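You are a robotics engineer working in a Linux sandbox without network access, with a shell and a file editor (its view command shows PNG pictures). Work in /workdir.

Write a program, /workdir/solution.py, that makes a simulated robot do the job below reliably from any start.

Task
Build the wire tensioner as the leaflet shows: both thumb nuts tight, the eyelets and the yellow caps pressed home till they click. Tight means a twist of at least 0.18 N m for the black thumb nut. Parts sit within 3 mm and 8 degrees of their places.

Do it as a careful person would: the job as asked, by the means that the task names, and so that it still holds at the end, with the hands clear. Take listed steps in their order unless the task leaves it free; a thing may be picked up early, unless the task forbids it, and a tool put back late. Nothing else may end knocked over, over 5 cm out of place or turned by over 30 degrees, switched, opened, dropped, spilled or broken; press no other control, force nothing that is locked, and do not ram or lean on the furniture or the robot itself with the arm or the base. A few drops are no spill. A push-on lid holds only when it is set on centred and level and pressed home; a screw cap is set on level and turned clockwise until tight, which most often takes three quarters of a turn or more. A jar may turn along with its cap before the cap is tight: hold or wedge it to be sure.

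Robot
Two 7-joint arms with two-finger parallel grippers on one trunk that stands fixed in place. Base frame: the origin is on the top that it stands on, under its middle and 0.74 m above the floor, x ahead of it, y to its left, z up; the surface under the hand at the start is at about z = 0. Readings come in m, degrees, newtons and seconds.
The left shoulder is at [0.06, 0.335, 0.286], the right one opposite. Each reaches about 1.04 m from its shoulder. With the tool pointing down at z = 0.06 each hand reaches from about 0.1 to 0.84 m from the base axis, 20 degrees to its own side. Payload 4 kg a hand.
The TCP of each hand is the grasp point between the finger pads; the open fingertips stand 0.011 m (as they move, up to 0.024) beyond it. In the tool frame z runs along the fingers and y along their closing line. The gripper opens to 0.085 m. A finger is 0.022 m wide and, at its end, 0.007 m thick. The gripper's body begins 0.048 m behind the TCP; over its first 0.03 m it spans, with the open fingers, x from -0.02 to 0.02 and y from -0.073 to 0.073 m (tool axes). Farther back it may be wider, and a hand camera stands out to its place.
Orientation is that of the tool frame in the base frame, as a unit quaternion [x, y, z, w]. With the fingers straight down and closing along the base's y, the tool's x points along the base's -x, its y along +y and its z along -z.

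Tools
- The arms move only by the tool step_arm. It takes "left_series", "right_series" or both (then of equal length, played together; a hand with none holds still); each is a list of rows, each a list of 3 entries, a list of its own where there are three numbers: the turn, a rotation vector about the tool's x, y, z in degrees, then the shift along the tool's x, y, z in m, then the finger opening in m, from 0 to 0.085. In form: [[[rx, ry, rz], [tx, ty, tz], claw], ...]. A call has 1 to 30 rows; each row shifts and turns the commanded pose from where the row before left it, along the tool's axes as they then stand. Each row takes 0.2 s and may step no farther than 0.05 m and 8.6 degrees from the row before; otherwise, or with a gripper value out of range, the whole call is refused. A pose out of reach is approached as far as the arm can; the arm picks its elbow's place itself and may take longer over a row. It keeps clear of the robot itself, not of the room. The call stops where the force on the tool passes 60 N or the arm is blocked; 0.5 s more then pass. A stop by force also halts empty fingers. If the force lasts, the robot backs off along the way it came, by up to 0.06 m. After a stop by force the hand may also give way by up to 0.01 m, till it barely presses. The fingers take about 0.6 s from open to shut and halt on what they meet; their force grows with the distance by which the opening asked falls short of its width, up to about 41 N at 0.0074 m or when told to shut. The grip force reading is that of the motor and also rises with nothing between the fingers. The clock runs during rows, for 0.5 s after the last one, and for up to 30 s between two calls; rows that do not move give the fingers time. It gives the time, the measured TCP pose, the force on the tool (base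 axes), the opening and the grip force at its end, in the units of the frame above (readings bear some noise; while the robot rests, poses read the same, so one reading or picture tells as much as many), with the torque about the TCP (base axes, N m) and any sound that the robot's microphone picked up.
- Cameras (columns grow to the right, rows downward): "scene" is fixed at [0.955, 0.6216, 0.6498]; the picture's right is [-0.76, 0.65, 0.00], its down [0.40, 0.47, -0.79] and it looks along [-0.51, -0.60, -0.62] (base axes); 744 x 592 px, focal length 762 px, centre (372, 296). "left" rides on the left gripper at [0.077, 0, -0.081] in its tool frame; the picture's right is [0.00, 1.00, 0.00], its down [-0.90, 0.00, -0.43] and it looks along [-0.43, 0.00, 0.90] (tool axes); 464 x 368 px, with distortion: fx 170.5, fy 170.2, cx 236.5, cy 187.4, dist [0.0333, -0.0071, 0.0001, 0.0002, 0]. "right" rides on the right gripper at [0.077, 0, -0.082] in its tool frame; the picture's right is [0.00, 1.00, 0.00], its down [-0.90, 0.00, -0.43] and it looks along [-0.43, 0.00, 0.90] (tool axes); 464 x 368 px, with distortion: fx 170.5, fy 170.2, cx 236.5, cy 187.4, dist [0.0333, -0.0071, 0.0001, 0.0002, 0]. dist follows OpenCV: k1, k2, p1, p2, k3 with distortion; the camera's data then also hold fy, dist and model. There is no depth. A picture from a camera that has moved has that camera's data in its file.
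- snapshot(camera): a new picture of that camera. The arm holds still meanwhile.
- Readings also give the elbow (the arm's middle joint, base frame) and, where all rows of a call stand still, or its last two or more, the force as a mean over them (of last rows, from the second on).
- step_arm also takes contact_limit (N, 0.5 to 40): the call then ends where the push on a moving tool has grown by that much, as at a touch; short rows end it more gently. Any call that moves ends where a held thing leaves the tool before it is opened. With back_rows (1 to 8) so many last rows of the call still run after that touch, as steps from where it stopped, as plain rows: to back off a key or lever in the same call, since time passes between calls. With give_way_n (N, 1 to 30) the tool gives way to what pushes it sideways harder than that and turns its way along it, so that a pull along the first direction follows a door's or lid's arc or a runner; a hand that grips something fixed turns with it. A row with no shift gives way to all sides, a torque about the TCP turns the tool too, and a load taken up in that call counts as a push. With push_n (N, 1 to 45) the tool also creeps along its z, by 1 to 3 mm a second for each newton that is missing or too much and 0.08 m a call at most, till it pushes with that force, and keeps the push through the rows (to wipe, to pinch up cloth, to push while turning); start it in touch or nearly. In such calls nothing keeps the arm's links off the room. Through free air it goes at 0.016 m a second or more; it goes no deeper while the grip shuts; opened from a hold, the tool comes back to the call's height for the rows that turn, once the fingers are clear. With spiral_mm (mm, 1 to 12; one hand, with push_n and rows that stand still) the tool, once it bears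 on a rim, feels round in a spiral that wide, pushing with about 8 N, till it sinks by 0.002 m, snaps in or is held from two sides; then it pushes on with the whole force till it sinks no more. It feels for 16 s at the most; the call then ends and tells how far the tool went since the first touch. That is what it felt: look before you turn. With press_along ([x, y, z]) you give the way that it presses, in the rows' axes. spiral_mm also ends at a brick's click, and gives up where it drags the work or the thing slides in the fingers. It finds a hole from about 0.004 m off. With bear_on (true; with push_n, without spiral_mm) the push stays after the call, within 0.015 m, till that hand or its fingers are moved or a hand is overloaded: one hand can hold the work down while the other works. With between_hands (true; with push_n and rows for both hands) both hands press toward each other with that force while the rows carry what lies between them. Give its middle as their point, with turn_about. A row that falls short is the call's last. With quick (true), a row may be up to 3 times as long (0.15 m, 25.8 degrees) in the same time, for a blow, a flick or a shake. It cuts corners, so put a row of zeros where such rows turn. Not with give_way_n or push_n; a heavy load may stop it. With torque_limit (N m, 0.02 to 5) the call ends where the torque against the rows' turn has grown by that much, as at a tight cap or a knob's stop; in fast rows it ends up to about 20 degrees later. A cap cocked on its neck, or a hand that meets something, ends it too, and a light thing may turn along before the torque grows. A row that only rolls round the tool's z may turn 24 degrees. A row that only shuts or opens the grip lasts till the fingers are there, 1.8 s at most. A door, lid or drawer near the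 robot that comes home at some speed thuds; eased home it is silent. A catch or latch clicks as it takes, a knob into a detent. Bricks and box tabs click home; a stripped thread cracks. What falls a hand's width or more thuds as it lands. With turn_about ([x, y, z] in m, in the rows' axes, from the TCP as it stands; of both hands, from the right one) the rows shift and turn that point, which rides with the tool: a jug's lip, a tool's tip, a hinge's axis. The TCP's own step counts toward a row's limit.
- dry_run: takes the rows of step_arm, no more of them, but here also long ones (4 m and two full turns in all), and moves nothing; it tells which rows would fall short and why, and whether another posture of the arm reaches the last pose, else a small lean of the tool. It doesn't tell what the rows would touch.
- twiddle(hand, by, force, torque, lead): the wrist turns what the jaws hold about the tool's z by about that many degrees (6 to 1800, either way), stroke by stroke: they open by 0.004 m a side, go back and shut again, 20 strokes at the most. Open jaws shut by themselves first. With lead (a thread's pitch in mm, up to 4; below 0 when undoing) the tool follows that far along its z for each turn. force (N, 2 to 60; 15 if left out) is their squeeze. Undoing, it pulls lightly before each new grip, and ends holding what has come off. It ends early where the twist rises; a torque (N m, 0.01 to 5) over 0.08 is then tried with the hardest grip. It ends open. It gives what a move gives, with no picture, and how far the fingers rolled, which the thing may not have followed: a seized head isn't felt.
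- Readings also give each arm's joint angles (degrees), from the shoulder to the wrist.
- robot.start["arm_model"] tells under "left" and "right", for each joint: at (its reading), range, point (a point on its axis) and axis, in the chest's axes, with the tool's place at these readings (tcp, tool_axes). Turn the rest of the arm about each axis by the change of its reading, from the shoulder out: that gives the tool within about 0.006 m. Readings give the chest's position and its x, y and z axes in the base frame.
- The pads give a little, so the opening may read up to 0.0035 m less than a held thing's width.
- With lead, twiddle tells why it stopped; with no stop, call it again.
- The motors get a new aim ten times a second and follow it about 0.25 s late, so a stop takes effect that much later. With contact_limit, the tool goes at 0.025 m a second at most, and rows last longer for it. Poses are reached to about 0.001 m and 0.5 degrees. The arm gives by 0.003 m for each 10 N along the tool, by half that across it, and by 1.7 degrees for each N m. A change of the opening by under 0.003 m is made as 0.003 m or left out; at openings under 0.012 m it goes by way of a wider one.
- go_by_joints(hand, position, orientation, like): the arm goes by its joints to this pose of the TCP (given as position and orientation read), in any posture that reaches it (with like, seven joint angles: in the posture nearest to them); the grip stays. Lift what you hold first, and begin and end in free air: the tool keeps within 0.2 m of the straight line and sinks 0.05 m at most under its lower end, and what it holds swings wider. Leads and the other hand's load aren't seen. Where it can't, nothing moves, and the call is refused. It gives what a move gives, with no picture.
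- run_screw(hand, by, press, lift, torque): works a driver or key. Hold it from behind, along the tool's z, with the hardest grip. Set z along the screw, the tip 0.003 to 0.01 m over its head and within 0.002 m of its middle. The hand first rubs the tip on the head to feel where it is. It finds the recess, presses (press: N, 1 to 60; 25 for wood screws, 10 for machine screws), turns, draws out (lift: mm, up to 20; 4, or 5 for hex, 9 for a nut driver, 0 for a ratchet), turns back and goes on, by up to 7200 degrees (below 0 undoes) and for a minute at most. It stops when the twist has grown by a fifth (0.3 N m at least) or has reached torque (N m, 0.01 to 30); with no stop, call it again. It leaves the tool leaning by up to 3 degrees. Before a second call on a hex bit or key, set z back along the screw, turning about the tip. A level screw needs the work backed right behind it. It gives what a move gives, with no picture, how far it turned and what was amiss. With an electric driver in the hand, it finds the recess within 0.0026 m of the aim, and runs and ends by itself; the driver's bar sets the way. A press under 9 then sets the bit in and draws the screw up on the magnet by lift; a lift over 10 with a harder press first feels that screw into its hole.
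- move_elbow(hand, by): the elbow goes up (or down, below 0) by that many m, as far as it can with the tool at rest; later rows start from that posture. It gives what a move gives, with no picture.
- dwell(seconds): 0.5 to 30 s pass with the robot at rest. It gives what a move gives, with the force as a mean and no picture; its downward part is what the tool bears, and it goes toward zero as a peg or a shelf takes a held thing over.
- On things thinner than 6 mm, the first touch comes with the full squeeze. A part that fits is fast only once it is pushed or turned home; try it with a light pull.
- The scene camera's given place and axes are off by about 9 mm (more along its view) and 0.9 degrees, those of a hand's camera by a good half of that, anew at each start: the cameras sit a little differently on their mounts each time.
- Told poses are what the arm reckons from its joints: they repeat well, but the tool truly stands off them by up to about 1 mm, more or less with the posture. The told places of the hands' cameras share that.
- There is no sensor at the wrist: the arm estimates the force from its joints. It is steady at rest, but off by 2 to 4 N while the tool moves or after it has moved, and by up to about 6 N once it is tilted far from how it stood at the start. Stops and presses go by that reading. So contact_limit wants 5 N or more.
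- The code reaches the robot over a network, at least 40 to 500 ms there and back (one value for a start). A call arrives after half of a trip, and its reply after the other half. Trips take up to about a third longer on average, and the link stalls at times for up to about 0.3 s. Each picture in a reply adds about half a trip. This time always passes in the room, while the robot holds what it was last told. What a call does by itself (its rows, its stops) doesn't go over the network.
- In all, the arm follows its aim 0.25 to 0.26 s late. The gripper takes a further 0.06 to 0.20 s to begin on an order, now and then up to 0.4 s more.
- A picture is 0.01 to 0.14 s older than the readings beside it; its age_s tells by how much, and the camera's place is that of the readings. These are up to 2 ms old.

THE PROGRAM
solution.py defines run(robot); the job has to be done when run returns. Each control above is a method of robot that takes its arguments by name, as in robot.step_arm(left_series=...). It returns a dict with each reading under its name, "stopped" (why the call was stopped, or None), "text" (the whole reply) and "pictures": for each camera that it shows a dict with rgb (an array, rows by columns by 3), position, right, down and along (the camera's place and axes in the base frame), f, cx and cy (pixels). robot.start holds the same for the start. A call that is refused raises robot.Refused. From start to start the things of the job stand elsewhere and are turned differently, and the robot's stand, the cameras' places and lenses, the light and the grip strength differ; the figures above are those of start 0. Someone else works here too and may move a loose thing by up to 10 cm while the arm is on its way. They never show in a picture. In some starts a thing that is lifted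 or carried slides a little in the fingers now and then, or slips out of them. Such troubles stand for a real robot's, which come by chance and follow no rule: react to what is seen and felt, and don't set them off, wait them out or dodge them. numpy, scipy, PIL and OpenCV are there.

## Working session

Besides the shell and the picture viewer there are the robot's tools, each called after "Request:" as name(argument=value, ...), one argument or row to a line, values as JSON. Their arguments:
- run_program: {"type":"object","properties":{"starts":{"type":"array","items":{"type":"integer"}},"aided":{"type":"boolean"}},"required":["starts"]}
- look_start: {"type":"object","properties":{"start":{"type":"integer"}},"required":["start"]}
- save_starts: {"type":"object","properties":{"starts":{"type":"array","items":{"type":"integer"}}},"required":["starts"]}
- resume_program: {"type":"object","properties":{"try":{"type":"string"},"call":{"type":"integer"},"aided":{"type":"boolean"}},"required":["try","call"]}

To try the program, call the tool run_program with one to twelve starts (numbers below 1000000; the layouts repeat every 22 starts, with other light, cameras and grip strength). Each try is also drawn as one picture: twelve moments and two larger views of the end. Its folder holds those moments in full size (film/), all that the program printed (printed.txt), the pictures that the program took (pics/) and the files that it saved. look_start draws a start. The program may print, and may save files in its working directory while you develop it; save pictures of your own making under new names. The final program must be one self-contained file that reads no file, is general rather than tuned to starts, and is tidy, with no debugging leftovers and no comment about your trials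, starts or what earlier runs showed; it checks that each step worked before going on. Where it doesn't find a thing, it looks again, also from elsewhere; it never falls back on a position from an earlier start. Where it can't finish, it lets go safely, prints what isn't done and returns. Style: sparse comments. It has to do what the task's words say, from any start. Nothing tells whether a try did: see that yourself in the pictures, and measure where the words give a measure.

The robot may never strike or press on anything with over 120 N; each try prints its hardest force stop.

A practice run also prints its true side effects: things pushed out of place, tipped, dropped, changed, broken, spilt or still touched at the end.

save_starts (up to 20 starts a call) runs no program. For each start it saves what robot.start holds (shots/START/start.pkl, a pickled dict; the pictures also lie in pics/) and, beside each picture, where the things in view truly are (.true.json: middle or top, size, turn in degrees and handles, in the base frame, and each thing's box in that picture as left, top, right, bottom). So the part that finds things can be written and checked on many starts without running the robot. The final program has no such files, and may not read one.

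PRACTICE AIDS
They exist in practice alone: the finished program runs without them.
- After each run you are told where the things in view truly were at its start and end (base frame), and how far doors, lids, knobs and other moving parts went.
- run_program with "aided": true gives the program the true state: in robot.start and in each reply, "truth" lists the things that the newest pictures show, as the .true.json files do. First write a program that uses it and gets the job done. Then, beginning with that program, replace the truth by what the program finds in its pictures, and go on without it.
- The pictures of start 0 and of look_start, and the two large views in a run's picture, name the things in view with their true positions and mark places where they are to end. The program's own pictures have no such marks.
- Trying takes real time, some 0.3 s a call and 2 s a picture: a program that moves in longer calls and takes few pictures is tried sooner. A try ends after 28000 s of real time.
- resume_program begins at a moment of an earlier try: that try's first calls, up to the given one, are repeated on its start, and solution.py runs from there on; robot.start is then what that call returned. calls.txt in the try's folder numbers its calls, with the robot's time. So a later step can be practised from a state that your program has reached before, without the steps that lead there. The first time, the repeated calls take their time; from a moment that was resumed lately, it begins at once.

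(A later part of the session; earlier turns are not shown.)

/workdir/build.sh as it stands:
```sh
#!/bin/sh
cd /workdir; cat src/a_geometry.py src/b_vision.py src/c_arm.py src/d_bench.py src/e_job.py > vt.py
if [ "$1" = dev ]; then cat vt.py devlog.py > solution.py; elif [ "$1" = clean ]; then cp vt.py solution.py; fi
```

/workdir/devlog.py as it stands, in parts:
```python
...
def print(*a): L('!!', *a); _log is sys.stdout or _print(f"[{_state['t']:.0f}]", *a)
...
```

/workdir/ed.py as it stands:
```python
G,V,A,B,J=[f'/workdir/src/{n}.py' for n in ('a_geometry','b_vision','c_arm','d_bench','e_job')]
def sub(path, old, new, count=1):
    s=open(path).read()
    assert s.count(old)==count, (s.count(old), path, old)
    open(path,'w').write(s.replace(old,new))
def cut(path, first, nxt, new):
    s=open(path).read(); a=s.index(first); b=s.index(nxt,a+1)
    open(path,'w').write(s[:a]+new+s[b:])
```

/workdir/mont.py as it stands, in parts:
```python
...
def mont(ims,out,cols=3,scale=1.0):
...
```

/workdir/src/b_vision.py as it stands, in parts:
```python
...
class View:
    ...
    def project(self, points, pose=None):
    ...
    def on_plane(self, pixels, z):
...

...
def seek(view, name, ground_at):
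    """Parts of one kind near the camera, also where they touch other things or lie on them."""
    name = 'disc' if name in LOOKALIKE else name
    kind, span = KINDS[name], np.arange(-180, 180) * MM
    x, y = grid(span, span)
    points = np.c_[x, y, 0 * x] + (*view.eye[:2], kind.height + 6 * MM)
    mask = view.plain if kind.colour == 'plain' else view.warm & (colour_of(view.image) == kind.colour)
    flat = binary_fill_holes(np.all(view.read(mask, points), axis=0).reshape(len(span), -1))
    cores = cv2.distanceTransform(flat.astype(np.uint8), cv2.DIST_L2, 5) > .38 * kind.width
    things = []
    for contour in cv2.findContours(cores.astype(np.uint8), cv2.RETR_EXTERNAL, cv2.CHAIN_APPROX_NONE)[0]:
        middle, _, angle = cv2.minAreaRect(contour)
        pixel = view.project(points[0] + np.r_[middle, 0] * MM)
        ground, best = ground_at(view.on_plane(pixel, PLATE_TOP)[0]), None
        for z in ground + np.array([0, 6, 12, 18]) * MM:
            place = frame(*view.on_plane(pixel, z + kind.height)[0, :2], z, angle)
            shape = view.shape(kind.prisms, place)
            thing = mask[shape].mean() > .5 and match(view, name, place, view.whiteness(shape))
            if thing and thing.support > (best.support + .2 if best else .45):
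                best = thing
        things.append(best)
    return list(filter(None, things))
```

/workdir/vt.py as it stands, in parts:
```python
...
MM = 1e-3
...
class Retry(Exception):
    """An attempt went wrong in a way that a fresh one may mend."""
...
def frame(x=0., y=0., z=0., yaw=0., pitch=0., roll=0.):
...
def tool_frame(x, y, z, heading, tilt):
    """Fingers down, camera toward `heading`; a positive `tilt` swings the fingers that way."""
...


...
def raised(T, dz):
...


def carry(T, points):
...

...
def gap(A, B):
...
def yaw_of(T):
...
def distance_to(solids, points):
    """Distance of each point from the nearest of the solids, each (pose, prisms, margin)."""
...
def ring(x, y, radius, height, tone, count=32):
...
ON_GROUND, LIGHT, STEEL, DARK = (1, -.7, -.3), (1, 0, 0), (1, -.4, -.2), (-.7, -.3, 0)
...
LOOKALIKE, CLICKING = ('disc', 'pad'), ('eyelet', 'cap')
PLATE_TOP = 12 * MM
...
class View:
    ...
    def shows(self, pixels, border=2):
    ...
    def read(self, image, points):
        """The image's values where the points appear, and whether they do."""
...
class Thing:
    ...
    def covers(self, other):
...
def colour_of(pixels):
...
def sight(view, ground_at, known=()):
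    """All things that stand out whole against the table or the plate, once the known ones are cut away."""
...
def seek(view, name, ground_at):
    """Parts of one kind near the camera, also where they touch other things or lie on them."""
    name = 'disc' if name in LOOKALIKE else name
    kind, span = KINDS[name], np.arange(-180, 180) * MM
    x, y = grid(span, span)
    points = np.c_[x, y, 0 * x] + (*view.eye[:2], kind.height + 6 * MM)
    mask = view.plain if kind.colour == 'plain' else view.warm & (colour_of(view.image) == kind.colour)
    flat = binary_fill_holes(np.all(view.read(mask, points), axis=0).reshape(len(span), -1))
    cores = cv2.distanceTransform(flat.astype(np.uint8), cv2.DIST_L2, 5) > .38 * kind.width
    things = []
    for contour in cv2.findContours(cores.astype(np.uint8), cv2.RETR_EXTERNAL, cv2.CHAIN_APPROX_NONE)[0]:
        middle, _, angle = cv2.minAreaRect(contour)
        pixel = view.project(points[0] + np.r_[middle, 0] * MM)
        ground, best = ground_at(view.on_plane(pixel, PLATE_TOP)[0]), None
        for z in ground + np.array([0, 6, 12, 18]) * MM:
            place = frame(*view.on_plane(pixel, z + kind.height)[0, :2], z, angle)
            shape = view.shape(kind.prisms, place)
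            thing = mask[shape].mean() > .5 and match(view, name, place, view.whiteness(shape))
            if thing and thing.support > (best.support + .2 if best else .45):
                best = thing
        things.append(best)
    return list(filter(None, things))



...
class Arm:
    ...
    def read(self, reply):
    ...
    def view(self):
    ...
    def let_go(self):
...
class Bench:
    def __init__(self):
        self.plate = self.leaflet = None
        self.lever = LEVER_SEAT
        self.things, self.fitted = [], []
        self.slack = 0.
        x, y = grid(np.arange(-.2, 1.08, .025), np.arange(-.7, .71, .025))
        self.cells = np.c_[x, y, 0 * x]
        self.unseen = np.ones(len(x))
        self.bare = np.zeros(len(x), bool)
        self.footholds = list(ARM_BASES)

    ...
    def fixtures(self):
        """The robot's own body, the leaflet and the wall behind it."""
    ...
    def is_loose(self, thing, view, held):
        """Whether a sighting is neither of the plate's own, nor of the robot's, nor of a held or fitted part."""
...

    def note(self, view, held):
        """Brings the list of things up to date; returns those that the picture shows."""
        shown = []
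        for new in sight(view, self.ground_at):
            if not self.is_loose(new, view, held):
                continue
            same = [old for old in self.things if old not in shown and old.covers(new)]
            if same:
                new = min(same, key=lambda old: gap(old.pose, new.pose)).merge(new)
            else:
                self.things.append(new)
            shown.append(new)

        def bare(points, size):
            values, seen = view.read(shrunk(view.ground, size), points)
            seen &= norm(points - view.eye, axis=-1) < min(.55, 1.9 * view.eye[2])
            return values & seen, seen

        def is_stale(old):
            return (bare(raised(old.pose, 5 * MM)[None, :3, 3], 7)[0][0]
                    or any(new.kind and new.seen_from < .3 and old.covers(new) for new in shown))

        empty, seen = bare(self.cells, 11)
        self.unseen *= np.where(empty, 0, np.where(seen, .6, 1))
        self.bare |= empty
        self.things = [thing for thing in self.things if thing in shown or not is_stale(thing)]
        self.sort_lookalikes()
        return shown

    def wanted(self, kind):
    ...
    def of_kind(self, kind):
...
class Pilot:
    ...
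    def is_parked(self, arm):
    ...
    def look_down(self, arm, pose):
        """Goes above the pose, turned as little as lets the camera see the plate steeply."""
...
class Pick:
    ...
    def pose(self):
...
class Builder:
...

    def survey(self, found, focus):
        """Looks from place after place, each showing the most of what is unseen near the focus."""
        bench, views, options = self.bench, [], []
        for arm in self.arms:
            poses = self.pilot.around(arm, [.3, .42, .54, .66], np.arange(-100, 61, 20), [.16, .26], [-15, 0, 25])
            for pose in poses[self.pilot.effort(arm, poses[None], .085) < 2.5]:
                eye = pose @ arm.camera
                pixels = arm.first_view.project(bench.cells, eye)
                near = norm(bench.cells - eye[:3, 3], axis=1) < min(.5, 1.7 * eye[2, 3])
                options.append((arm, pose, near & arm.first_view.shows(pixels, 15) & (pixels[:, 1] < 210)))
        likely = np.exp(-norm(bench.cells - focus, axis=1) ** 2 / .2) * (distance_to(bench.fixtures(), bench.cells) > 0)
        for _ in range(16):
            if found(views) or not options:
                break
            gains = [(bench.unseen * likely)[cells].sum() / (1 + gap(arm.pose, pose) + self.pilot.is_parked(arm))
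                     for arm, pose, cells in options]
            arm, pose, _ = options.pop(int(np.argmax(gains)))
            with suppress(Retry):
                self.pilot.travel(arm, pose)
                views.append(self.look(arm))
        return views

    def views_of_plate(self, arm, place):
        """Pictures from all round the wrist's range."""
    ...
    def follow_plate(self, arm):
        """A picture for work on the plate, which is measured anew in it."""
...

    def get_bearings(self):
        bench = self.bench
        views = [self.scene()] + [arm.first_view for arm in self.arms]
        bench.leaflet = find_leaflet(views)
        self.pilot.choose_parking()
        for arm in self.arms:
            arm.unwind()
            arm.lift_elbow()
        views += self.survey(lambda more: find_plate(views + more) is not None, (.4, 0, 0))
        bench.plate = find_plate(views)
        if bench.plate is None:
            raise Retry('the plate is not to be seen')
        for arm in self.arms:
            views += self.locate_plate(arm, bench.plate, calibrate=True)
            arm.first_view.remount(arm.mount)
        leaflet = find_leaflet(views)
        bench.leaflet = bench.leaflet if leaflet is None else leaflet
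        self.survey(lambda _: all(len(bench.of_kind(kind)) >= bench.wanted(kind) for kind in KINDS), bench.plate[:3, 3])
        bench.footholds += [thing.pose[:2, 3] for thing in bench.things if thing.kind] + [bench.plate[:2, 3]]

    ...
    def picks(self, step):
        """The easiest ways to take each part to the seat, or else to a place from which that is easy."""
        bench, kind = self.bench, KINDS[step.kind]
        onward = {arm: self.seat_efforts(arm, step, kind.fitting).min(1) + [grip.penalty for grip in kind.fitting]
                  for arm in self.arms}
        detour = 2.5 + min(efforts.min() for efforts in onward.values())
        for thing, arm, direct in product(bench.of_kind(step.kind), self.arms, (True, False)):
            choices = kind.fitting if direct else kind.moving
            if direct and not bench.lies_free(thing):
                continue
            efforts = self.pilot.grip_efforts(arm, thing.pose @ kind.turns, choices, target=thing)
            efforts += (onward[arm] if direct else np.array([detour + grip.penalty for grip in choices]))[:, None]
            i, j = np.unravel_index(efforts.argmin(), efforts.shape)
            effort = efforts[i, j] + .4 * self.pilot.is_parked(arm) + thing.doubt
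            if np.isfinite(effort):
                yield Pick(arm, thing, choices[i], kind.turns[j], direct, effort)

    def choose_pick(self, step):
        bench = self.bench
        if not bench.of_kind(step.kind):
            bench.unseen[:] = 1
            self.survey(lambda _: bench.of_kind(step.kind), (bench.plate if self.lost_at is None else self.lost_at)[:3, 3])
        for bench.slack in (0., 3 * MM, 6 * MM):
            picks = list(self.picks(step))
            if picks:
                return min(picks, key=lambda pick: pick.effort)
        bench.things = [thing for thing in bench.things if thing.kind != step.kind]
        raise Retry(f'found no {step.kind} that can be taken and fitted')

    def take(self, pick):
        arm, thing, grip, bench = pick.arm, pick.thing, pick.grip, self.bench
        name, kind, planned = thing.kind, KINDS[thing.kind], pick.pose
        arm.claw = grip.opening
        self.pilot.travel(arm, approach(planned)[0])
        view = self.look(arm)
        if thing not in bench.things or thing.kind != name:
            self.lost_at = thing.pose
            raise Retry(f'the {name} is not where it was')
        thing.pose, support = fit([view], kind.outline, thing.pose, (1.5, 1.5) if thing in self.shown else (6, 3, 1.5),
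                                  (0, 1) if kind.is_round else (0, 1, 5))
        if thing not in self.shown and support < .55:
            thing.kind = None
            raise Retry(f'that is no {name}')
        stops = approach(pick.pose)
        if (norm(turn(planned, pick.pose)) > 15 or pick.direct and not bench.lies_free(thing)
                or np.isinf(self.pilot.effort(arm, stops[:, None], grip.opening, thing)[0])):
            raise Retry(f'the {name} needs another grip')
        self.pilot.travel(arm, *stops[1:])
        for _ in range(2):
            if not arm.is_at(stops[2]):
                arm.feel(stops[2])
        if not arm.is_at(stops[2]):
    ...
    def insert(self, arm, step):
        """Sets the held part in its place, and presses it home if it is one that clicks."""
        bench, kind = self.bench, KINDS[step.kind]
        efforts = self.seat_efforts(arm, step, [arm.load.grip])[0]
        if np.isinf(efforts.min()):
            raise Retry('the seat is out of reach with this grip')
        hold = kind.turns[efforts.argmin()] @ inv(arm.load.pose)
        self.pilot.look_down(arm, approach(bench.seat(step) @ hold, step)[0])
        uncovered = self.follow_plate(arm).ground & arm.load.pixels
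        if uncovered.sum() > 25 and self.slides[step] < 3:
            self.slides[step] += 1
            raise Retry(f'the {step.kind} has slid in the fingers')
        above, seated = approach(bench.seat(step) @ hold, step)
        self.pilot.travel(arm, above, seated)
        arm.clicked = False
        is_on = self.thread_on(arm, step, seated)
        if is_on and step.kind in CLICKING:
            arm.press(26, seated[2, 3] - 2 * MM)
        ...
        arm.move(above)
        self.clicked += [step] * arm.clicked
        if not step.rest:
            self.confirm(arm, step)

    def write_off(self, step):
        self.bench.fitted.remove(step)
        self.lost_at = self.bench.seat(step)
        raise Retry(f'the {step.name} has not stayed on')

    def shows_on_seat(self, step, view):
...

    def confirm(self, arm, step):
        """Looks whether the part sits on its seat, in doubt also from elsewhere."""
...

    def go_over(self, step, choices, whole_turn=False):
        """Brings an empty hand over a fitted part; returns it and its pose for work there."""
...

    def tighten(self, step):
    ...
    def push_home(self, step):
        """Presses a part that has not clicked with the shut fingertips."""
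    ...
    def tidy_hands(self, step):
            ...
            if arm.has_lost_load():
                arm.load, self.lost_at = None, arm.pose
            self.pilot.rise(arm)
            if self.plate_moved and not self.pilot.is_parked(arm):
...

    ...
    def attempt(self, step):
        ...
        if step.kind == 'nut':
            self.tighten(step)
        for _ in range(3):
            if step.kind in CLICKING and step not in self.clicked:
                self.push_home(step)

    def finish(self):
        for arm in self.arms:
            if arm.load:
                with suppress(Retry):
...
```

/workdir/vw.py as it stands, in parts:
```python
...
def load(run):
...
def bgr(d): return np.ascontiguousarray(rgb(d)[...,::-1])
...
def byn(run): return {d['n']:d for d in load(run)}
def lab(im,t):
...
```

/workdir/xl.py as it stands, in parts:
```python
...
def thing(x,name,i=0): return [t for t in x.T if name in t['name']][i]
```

View /workdir/a.png

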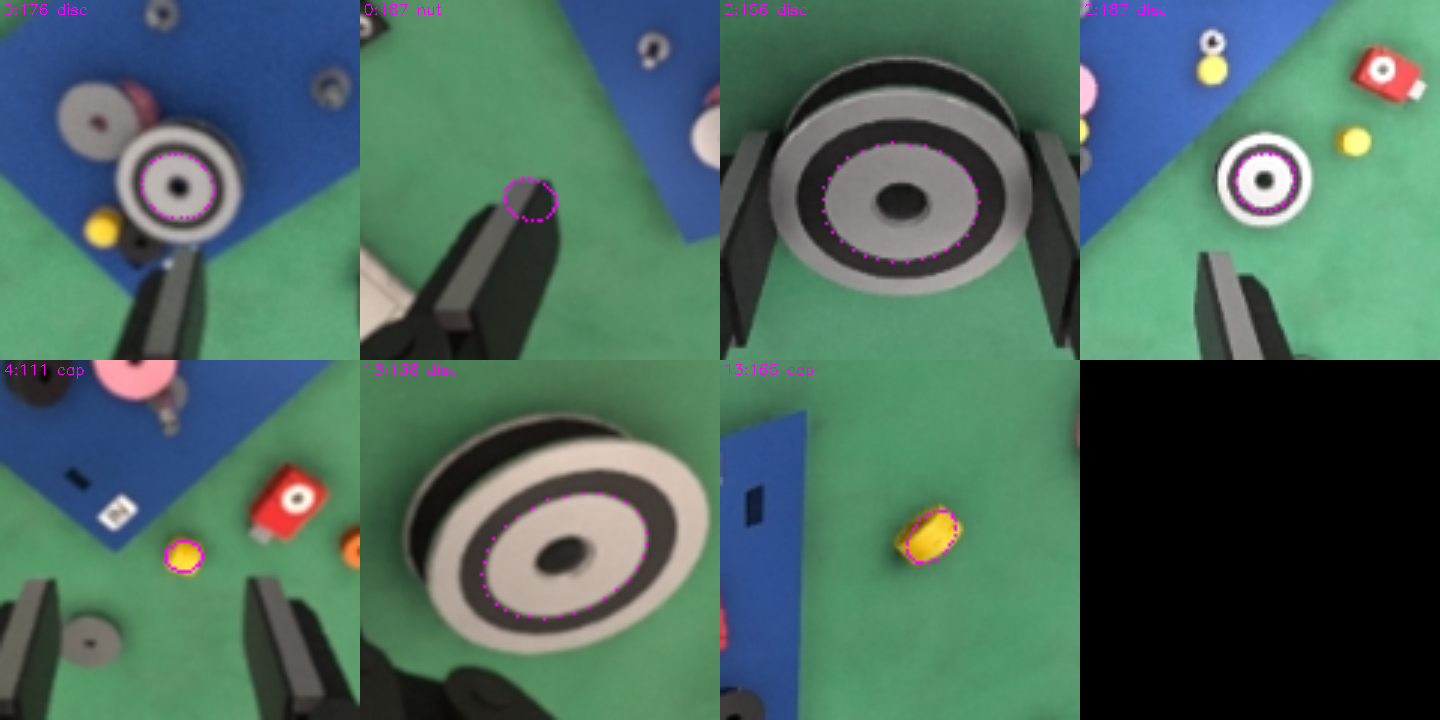

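```bash
cd /workdir; cat > p.py <<'E'
from ed import *
cut(V,"    mask = view.plain if kind.colour == 'plain' else view.warm & (colour_of","    cores =",'''    family = view.plain if kind.colour == 'plain' else view.warm
    mask = family if kind.colour == 'plain' else family & (colour_of(view.image) == kind.colour)
    flat = binary_fill_holes(np.all(view.read(mask, points), axis=0).reshape(len(span), -1))
''')
sub(V,"middle, _, angle = cv2.minAreaRect(contour)\n        pixel","middle, sides, angle = cv2.minAreaRect(contour)\n        if min(sides) > .6 * kind.width:\n            continue\n        pixel")
sub(V,"mask[shape].mean() > .5","family[shape].mean() > .5")
sub(B,"self.plate = self.leaflet = None","self.plate = self.leaflet = self.sought = None")
cut(B,"    def note(self","            same = [",'''    def sightings(self, view, held):
        """The loose things in a picture; a part that has gone missing is also sought where it touches others."""
        things = sight(view, self.ground_at)
        if self.wanted(self.sought):
            touching = [new for new in seek(view, self.sought, self.ground_at)
                        if not any(thing.kind and thing.covers(new) for thing in things)]
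            things = sight(view, self.ground_at, touching) + touching
        return [thing for thing in things if self.is_loose(thing, view, held)]

    def note(self, view, held):
        """Brings the list of things up to date; returns those that the picture shows."""
        shown = []
        for new in self.sightings(view, held):
''')
sub(J,'''        likely = np.exp(-norm(bench.cells - focus, axis=1) ** 2 / .2) * (distance_to(bench.fixtures(), bench.cells) > 0)
        for _ in range(16):
            if found(views) or not options:
                break
''','''        away = np.where(distance_to(bench.fixtures(), bench.cells) > 0, norm(bench.cells - focus, axis=1), np.inf)
        for k in range(16):
            if found(views) or not options:
                break
            likely = np.exp(-(away / min(spread + .04 * k, .45)) ** 2)
''')
sub(J,"def survey(self, found, focus):","def survey(self, found, focus, spread=.45):")
sub(J,'''            effort = efforts[i, j] + .4 * self.pilot.is_parked(arm) + thing.doubt
''','''            in_the_way = thing.pose[2, 3] > PLATE_TOP / 2
            effort = efforts[i, j] + .4 * self.pilot.is_parked(arm) + thing.doubt - 6 * in_the_way
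''')
cut(J,"    def choose_pick(","        for bench.slack in",'''    def choose_pick(self, step):
        bench = self.bench
        known = len(bench.of_kind(step.kind))
        if known < (1 if bench.sought == step.kind else bench.wanted(step.kind)):
            bench.sought, bench.unseen[:] = step.kind, 1
            focus, spread = (bench.plate, .45) if self.lost_at is None else (self.lost_at, .1)
            self.survey(lambda _: len(bench.of_kind(step.kind)) > known, focus[:3, 3] * (1, 1, 0), spread)
''')
sub(J,'''        bench.things = [thing for thing in bench.things if thing.kind != step.kind]
        raise Retry(f'found no''','''        bench.things = [thing for thing in bench.things if thing.kind != step.kind]
        self.plate_moved = True
        raise Retry(f'found no''')
sub(J,'''            self.lost_at = thing.pose
            raise Retry(f'the {name} is not where it was')''','''            self.miss(thing.pose)
            raise Retry(f'the {name} is not where it was')''')
sub(J,'''            thing.kind = None
            raise Retry(f'that is no {name}')''','''            thing.kind = None
            self.miss(thing.pose)
            raise Retry(f'that is no {name}')''')
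sub(J,'''    def get_bearings(self):''','''    def miss(self, place):
        """Notes where a part was last, so that a fresh search begins there."""
        self.lost_at, self.bench.sought = place, None

    def get_bearings(self):''')
sub(J,'''        self.clicked += [step] * arm.clicked
        if not step.rest:
            self.confirm(arm, step)
''','''        self.clicked += [step] * arm.clicked
''')
sub(J,"        self.lost_at = self.bench.seat(step)\n","        self.miss(self.bench.seat(step))\n")
cut(J,"    def confirm(","    def go_over(",'''    def confirm(self, step):
        """Looks whether the part sits on its seat, in doubt also from elsewhere."""
        seat = self.bench.seat(step)
        arm = min(self.arms, key=lambda arm: gap(arm.pose, seat))
        self.pilot.look_down(arm, tool_frame(*raised(seat, max(step.entry, .015) + .034)[:3, 3], yaw_of(arm.pose), 0))
        if not (self.shows_on_seat(step, self.follow_plate(arm))
                or any(self.shows_on_seat(step, view) for view in self.views_of_plate(arm, seat))):
            self.write_off(step)

''')
sub(J,'''                arm.load, self.lost_at = None, arm.pose
''','''                if norm((arm.pose @ arm.load.pose - self.bench.seat(step))[:2, 3]) < 5 * MM:
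                    self.bench.fitted.append(step)
                self.miss(arm.pose)
                arm.let_go()
''')
sub(J,'''            self.tighten(step)
        for _ in range(3):
            if step.kind in CLICKING and step not in self.clicked:
                self.push_home(step)
''','''            self.tighten(step)
        elif step.kind in CLICKING:
            for _ in range(3):
                if step not in self.clicked:
                    self.push_home(step)
        else:
            self.confirm(step)
''')
E
python p.py; ./build.sh dev; python t_det.py | tail -8; cat > t_57.py <<'E'
from vw import *
from vt import *
import re
log=open('runs/028_start57/log.txt').read()
m=re.findall(r'plate \(([-\d.]+),([-\d.]+),([-\d.]+) y([-\d.]+)\)',log)[-1]
b=Bench(); b.plate=frame(float(m[0])*MM,float(m[1])*MM,0,float(m[3])); b.sought='disc'
for n,d in byn('028_start57').items():
    if 168<n<215:
        v=view(d); print(n,[(t.kind,(t.pose[:3,3]*1e3).round().tolist(),round(t.support,2)) for t in b.sightings(v,[]) if t.kind=='disc' and norm(t.pose[:2,3]-b.plate[:2,3])<.19])
E
python t_57.py; grep -i "disc" runs/028_start57/printed.txt | head -5
```

```text
13 36 disc err [0. 2. 0.] s1.00 tilt 0 z 0.004 away 0.23
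13 82 cap err [ 1. -0.  0.] s0.95 tilt 0 z 0.007 away 0.29
13 138 disc err [-0.  2. -0.] s0.78 tilt 0 z 0.004 away 0.13
13 138 disc err [ 0. -1. -1.] s0.75 tilt 0 z 0.005 away 0.19
[(('cap', 'false'), 2), (('cap', 'had'), 127), (('cap', 'new'), 29), (('disc', 'had'), 106), (('disc', 'new'), 25), (('eyelet', 'had'), 64), (('eyelet', 'new'), 7), (('lever', 'had'), 3), (('nut', 'false'), 1), (('nut', 'had'), 43), (('nut', 'new'), 8), (('pulley', 'had'), 61), (('pulley', 'new'), 17), (('wheel', 'had'), 20), (('wheel', 'new'), 11)] 0.04691136712993021
FP 0 187 nut [526. -42.  12.] 0.53
FP 4 111 cap [206. 120.  18.] 0.84
FP 13 165 cap [ 317. -233.   18.] 0.47
170 [('disc', [258.0, 23.0, 24.0], np.float64(0.75)), ('disc', [369.0, 14.0, 12.0], np.float64(0.88))]
172 []
174 []
176 [('disc', [260.0, 25.0, 12.0], np.float64(0.56))]
178 [('disc', [267.0, 8.0, 12.0], np.float64(0.53))]
180 []
184 []
186 []
188 []
190 [('disc', [258.0, 25.0, 12.0], np.float64(0.56))]
192 []
196 []
201 []
203 [('disc', [369.0, 15.0, 12.0], np.float64(0.69))]
205 [('disc', [369.0, 14.0, 12.0], np.float64(0.78))]
207 []
209 [('disc', [246.0, 29.0, 12.0], np.float64(0.56)), ('disc', [369.0, 14.0, 12.0], np.float64(0.69))]
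211 []
213 [('disc', [262.0, 24.0, 30.0], np.float64(0.97))]
[328] the disc slipped out of the fingers
[422] found no disc that can be taken and fitted
[520] found no disc that can be taken and fitted
[617] found no disc that can be taken and fitted
[720] found no disc that can be taken and fitted
```

```bash
cd /workdir; cat >> t_57.py <<'E'
D=byn('028_start57'); ims=[]
for n in (170,172,174,176,178,180,184,186,190,192,207,213):
    v=view(D[n]); im=bgr(D[n]); c=v.project(np.array([[.369,.014,.02]]))[0].round().astype(int); cv2.circle(im,tuple(int(x) for x in c),25,(255,0,255),1)
    ims.append(lab(im,f'{n} {(np.array([.369,.014,.02])-v.eye).round(2)}'))
mont(ims,'a.png',4)
E
python t_57.py >/dev/null
```

```text
(no output)
```

View /workdir/a.png

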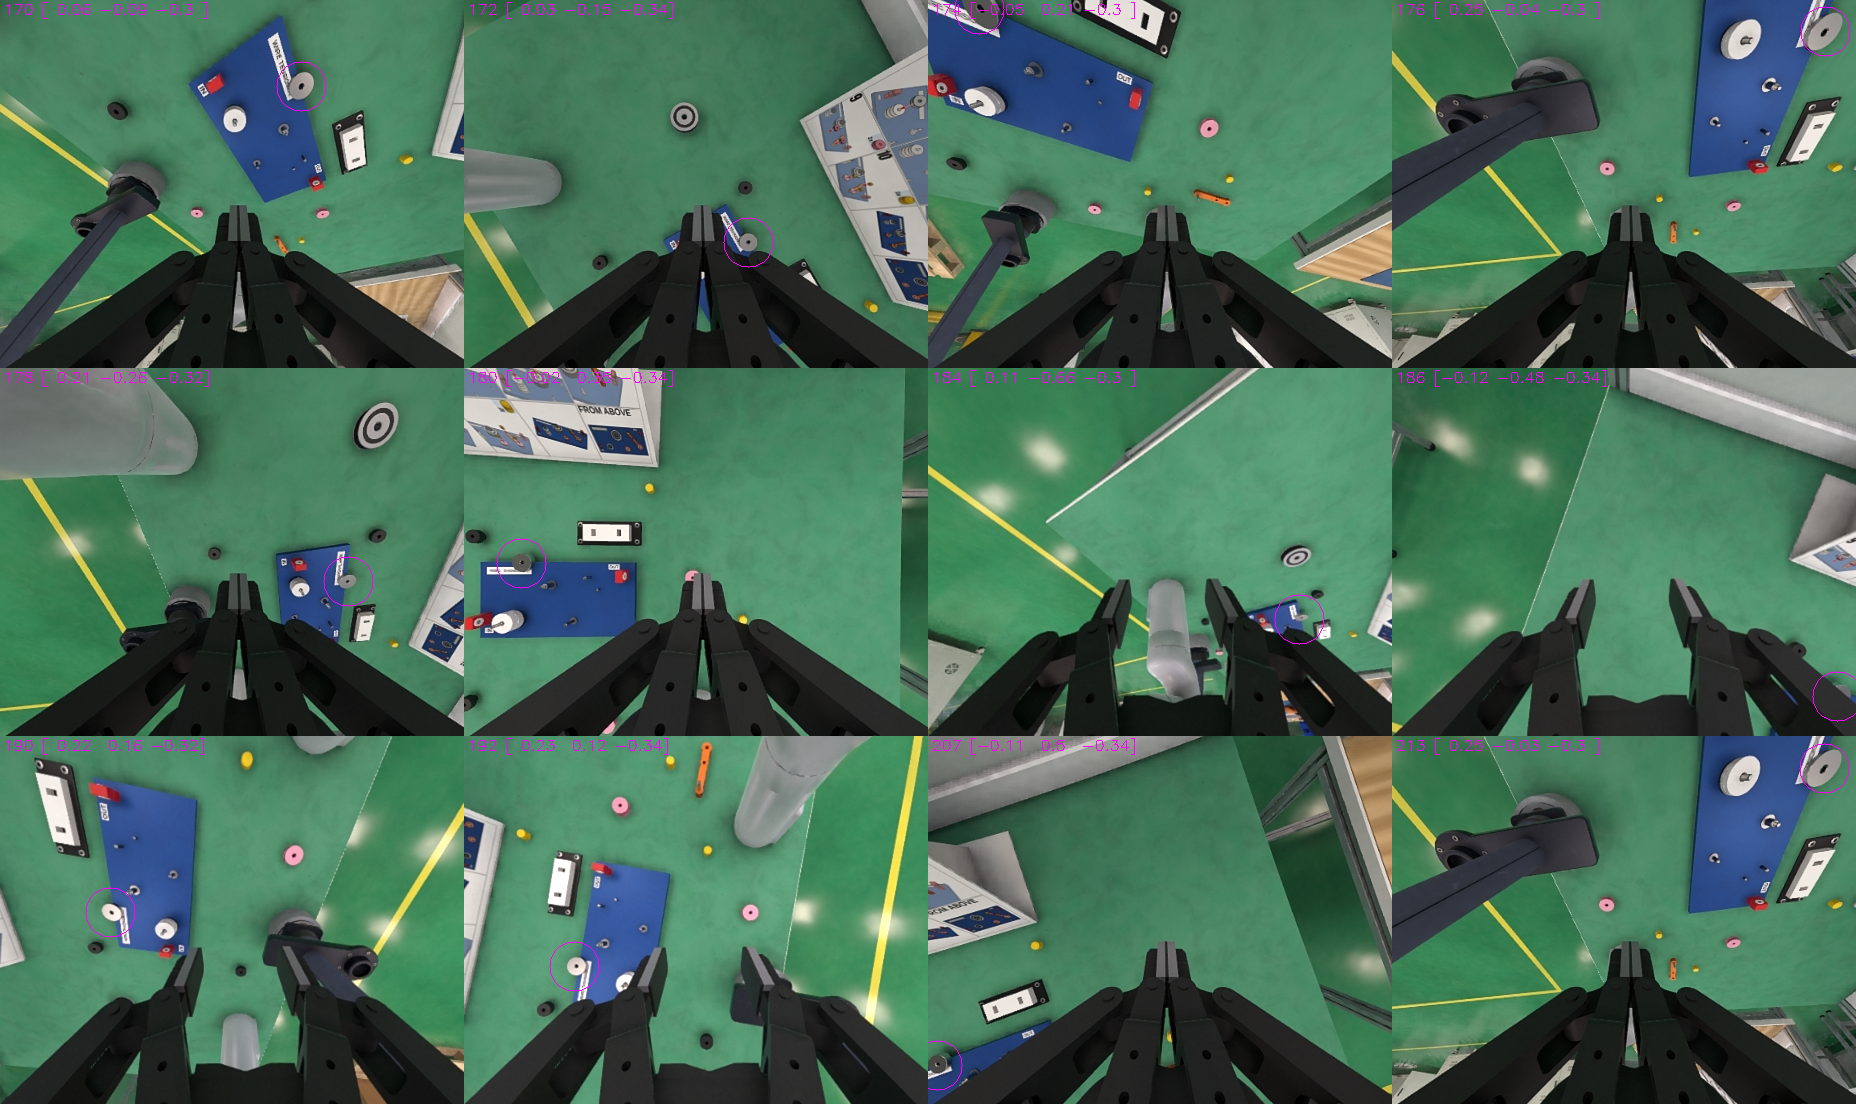

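```bash
cd /workdir; sed -i 's/np.arange(-180, 180) \* MM/np.arange(-250, 250) * MM/' src/b_vision.py; ./build.sh dev; cat > t_c1.py <<'E'
from vw import *
from vt import *
ims=[];keep=[]
for s in (0,2,4,13):
    for d in load(f'030_start{s}'):
        if not d['mount'].any() or d['load']: continue
        v=view(d)
        for t in d['truth']:
            if 'cap' in t['name'].split() and norm(t['centre']-v.eye)<.25:
                p=v.project(np.array([t['centre']]))
                if not v.shows(p,16)[0] or not v.warm[int(p[0,1])-3:int(p[0,1])+4,int(p[0,0])-3:int(p[0,0])+4].any(): continue
                keep.append((s,d['n'],t))
                if t['tilt']>30:
                    c=p[0].round().astype(int); im=bgr(d)[c[1]-16:c[1]+16,c[0]-16:c[0]+16]
                    ims.append(lab(cv2.resize(im,None,fx=6,fy=6,interpolation=cv2.INTER_CUBIC),f"{s}:{d['n']} t{t['tilt']} {norm(t['centre']-v.eye):.2f}"))
pickle.dump(keep,open('caps.pkl','wb')); print(len(keep),len(ims))
mont(ims,'a.png',8)
E
python t_c1.py
```

```text
95 35
```

View /workdir/a.png

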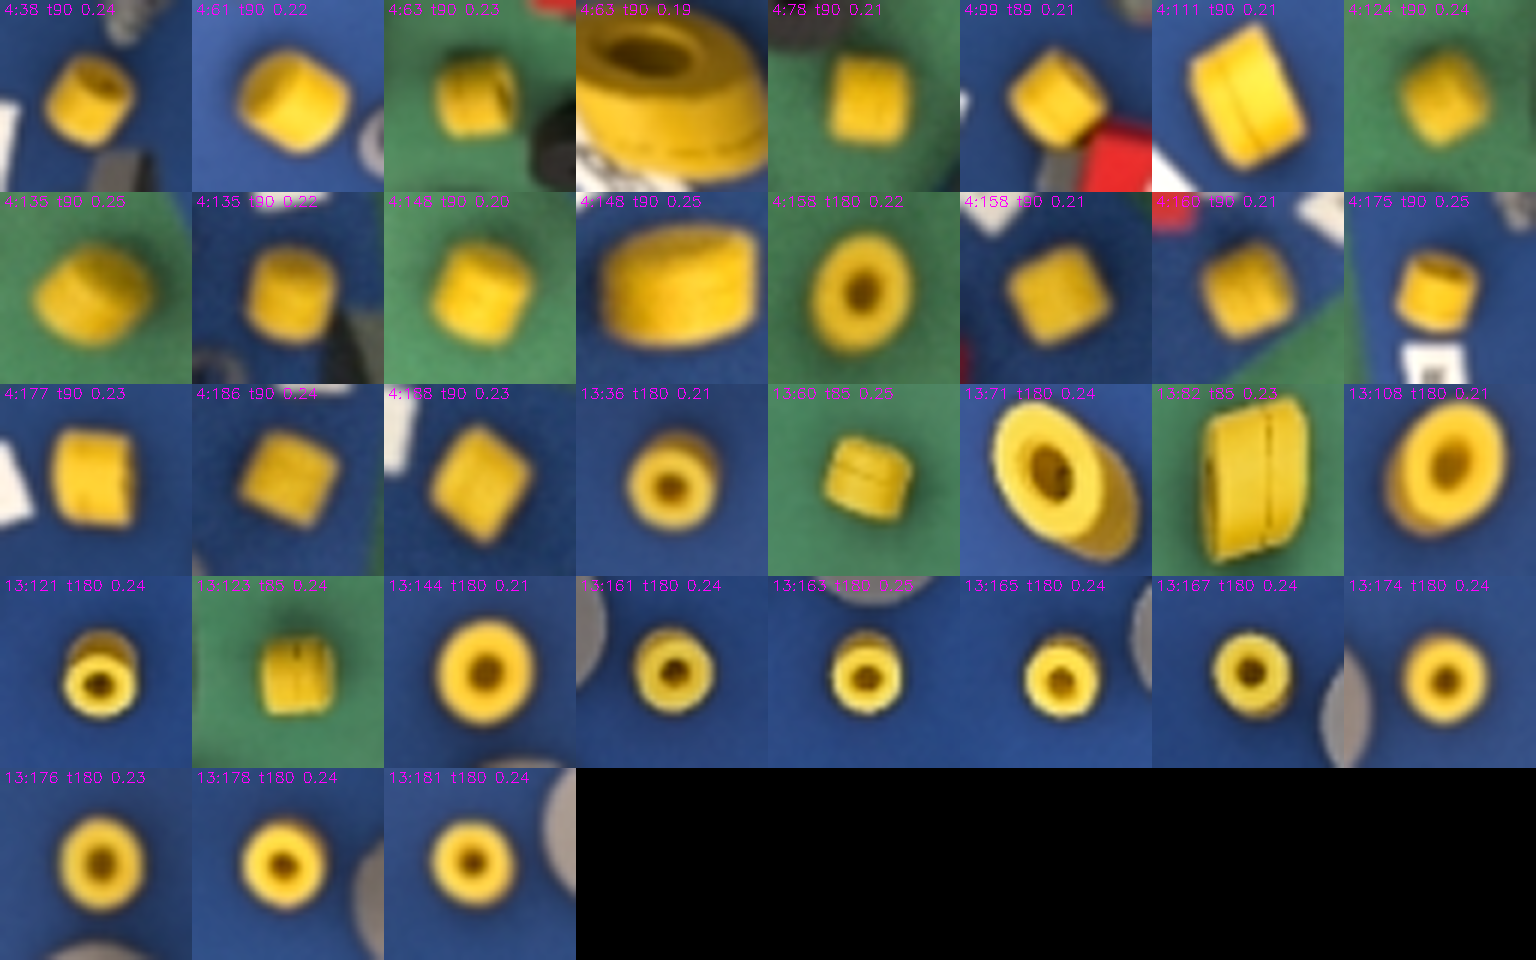

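```bash
cd /workdir; cat >> src/b_vision.py <<'E'

def lie_of_cap(view, place, ground):
    """A cap stands, lies on its side or stands on its head: the pose whose drawing looks most like the picture."""
    zoom, (r, g, b) = 4, cv2.split(view.image)
    pixel = view.project(carry(place, np.array([[0, 0, 7 * MM]])))[0]
    middle = frame(*view.on_plane(pixel, ground + 7.5 * MM)[0])
    crop = cv2.getRectSubPix(np.maximum(np.minimum(r, g) - b, 0), (45, 45), tuple(pixel))
    crop = cv2.resize(crop, None, fx=zoom, fy=zoom, interpolation=cv2.INTER_CUBIC)
    circles = np.array([ring(0, 0, radius, z, LIGHT)[:, :3] for radius, z in ((8, 14), (8, 0), (3, 0))])
    best_score, best = -np.inf, None
    for turned in [frame(), frame(pitch=180), *frame(yaw=np.arange(0, 360, 6), pitch=90)]:
        pose = middle @ turned @ frame(z=-7 * MM)
        top, bottom, hole = ((view.project(carry(pose, circles)) - pixel + 17.5) * zoom).round().astype(np.int32)
        side, end = (.6, 1.) if abs(pose[2, 2]) > .5 else (1., .6)
        drawing = cv2.fillConvexPoly(np.zeros((35 * zoom,) * 2, np.float32), cv2.convexHull(np.vstack([top, bottom])), side)
        for face, shade in [(bottom, end), (hole, .3)] if (view.eye - pose[:3, 3]) @ pose[:3, 2] < 0 else [(top, end)]:
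            cv2.fillConvexPoly(drawing, face, shade)
        scores = cv2.matchTemplate(crop, cv2.GaussianBlur(drawing, (0, 0), .7 * zoom), cv2.TM_CCOEFF_NORMED)
        _, score, _, corner = cv2.minMaxLoc(scores)
        if score > best_score:
            best_score, best = score, frame(*view.on_plane(pixel + np.divide(corner, zoom) - 5, ground + 7.5 * MM)[0]) @ turned
    return best @ frame(z=-7 * MM), best_score
E
./build.sh dev; cat > t_c2.py <<'E'
from vw import *
from vt import *
import time
D={s:byn(f'030_start{s}') for s in (0,2,4,13)}; ims=[]
for s,n,t in pickle.load(open('caps.pkl','rb')):
    v=view(D[s][n]); g=.012 if t['centre'][2]>.014 else 0
    t0=time.time(); pose,sc=lie_of_cap(v,frame(t['centre'][0]+.001,t['centre'][1]-.002,g),g); dt=time.time()-t0
    tilt=np.degrees(np.arccos(pose[2,2])); c=carry(pose,np.array([[0,0,.007]]))[0]
    if t['tilt']>30 or tilt>30 or sc<.97: print(s,n,t['tilt'],round(tilt),'dir',round(np.degrees(np.arctan2(pose[1,2],pose[0,2]))),'true yaw',t['yaw'],((c-t['centre'])*1e3).round(1),'%.3f'%sc,'%.2f'%norm(c-v.eye),'WRONG' if abs(tilt-t['tilt'])>30 else '')
print(dt)
E
python t_c2.py
```

```text
0 63 0 0 dir 0 true yaw -16.0 [ 1.3 -0.7  0.5] 0.967 0.21 
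0 78 0 0 dir 0 true yaw 2.0 [ 0.3 -0.9  0.5] 0.943 0.19 
0 116 0 0 dir 0 true yaw -16.0 [-1.5  0.6  0.5] 0.937 0.21 
0 126 0 0 dir 0 true yaw 2.0 [-0.8  0.2  0.5] 0.955 0.21 
0 138 0 0 dir 0 true yaw -16.0 [-0.4 -0.3  0.5] 0.967 0.21 
0 140 0 0 dir 0 true yaw 2.0 [ 0.3 -1.6  0.5] 0.948 0.22 
0 180 0 0 dir 0 true yaw 2.0 [-0.5  0.2  0.5] 0.957 0.25 
0 194 0 0 dir 0 true yaw -16.0 [ 1.6 -0.1  0.5] 0.968 0.24 
2 36 0 90 dir -48 true yaw 52.0 [0.3 0.7 0.5] 0.971 0.23 WRONG
2 63 0 90 dir -60 true yaw 52.0 [-0.1 -2.   0.5] 0.967 0.24 WRONG
2 125 0 0 dir 0 true yaw -176.0 [-2.  -1.9  0.5] 0.960 0.19 
2 137 0 90 dir 156 true yaw 52.0 [ 1.2 -3.1  0.5] 0.963 0.22 WRONG
2 137 0 90 dir 60 true yaw -176.0 [ 2.9 -2.9  0.5] 0.820 0.24 WRONG
2 162 0 0 dir 0 true yaw -176.0 [2.5 1.1 0.5] 0.950 0.25 
2 164 0 90 dir 90 true yaw 5.0 [1.9 2.5 0.5] 0.980 0.24 WRONG
2 185 0 90 dir 30 true yaw 108.0 [-0.2 -0.1  0.5] 0.960 0.25 WRONG
2 189 0 0 dir 0 true yaw -176.0 [1.3 1.  0.5] 0.965 0.25 
2 192 0 0 dir 0 true yaw 108.0 [-0.9  1.3  0.5] 0.959 0.25 
2 192 0 0 dir 0 true yaw -176.0 [0.3 1.3 0.5] 0.964 0.24 
4 38 90 90 dir -12 true yaw -18.0 [ 2.1  1.3 -0.5] 0.961 0.24 
4 61 90 90 dir -24 true yaw -18.0 [-0.  -1.  -0.5] 0.969 0.22 
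4 63 90 90 dir -156 true yaw 115.0 [ 0.9  2.1 -0.5] 0.977 0.23 
4 63 90 90 dir -102 true yaw -18.0 [ 1.2 -1.3 -0.5] 0.871 0.19 
4 78 90 90 dir -156 true yaw 115.0 [-0.1 -0.3 -0.5] 0.983 0.21 
4 99 89 0 dir 0 true yaw -18.0 [ 0.  -0.2 -0.5] 0.965 0.21 WRONG
4 111 90 90 dir 72 true yaw -21.0 [ 0.6  0.3 -0.5] 0.955 0.21 
4 124 90 90 dir 24 true yaw 115.0 [ 0.2 -0.5 -0.5] 0.987 0.24 
4 135 90 90 dir 24 true yaw 115.0 [-1.  -0.3 -0.5] 0.982 0.25 
4 135 90 90 dir 168 true yaw -21.0 [-0.9 -1.2 -0.5] 0.967 0.23 
4 148 90 90 dir 24 true yaw 115.0 [-0.1  0.2 -0.5] 0.987 0.20 
4 148 90 90 dir 54 true yaw -21.0 [ 1.   0.5 -0.5] 0.934 0.25 
4 158 180 180 dir 0 true yaw -133.0 [-1.6  0.5  0.5] 0.982 0.22 
4 158 90 90 dir -108 true yaw -21.0 [-0.8  0.3 -0.5] 0.964 0.21 
4 160 90 90 dir 54 true yaw -21.0 [ 0.5 -0.1 -0.5] 0.950 0.21 
4 175 90 90 dir -30 true yaw -21.0 [ 1.5  0.5 -0.5] 0.962 0.25 
4 177 90 0 dir 0 true yaw -21.0 [ 1.3  0.1 -0.5] 0.967 0.23 WRONG
4 186 90 90 dir 72 true yaw -21.0 [-0.4  0.7 -0.5] 0.964 0.24 
4 188 90 0 dir 0 true yaw -21.0 [-0.5  0.3 -0.5] 0.970 0.23 WRONG
13 36 180 0 dir 0 true yaw -61.0 [1.7 0.9 0.5] 0.973 0.21 WRONG
13 50 0 90 dir -156 true yaw 150.0 [-1.  -7.   0.5] 0.679 0.24 WRONG
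13 60 85 90 dir -138 true yaw -53.0 [-0.4 -0.8 -0.5] 0.991 0.25 
13 71 180 0 dir 0 true yaw -61.0 [-1.7 -1.4  0.5] 0.945 0.24 WRONG
13 82 85 90 dir -144 true yaw -53.0 [ 0.3 -0.  -0.5] 0.976 0.24 
13 108 180 0 dir 0 true yaw -61.0 [-0.5  1.1  0.5] 0.982 0.21 WRONG
13 121 180 0 dir 0 true yaw -61.0 [-0.4 -2.3  0.5] 0.960 0.24 WRONG
13 123 85 90 dir -144 true yaw -53.0 [-1.1 -0.3 -0.5] 0.982 0.24 
13 144 180 0 dir 0 true yaw -61.0 [-0.4  1.   0.5] 0.983 0.21 WRONG
13 161 180 0 dir 0 true yaw -61.0 [-0.5 -1.9  0.5] 0.973 0.24 WRONG
13 163 180 0 dir 0 true yaw -61.0 [ 0.3 -1.8  0.5] 0.974 0.25 WRONG
13 165 180 0 dir 0 true yaw -61.0 [ 0.5 -1.5  0.5] 0.973 0.24 WRONG
13 167 180 0 dir 0 true yaw -61.0 [-0.8 -1.8  0.5] 0.967 0.24 WRONG
13 174 180 0 dir 0 true yaw -61.0 [-0.4  0.5  0.5] 0.982 0.24 WRONG
13 176 180 0 dir 0 true yaw -61.0 [0.4 1.2 0.5] 0.988 0.23 WRONG
13 178 180 0 dir 0 true yaw -61.0 [0.6 0.9 0.5] 0.983 0.24 WRONG
13 181 180 0 dir 0 true yaw -61.0 [0.4 1.2 0.5] 0.986 0.24 WRONG
0.07610011100769043
```

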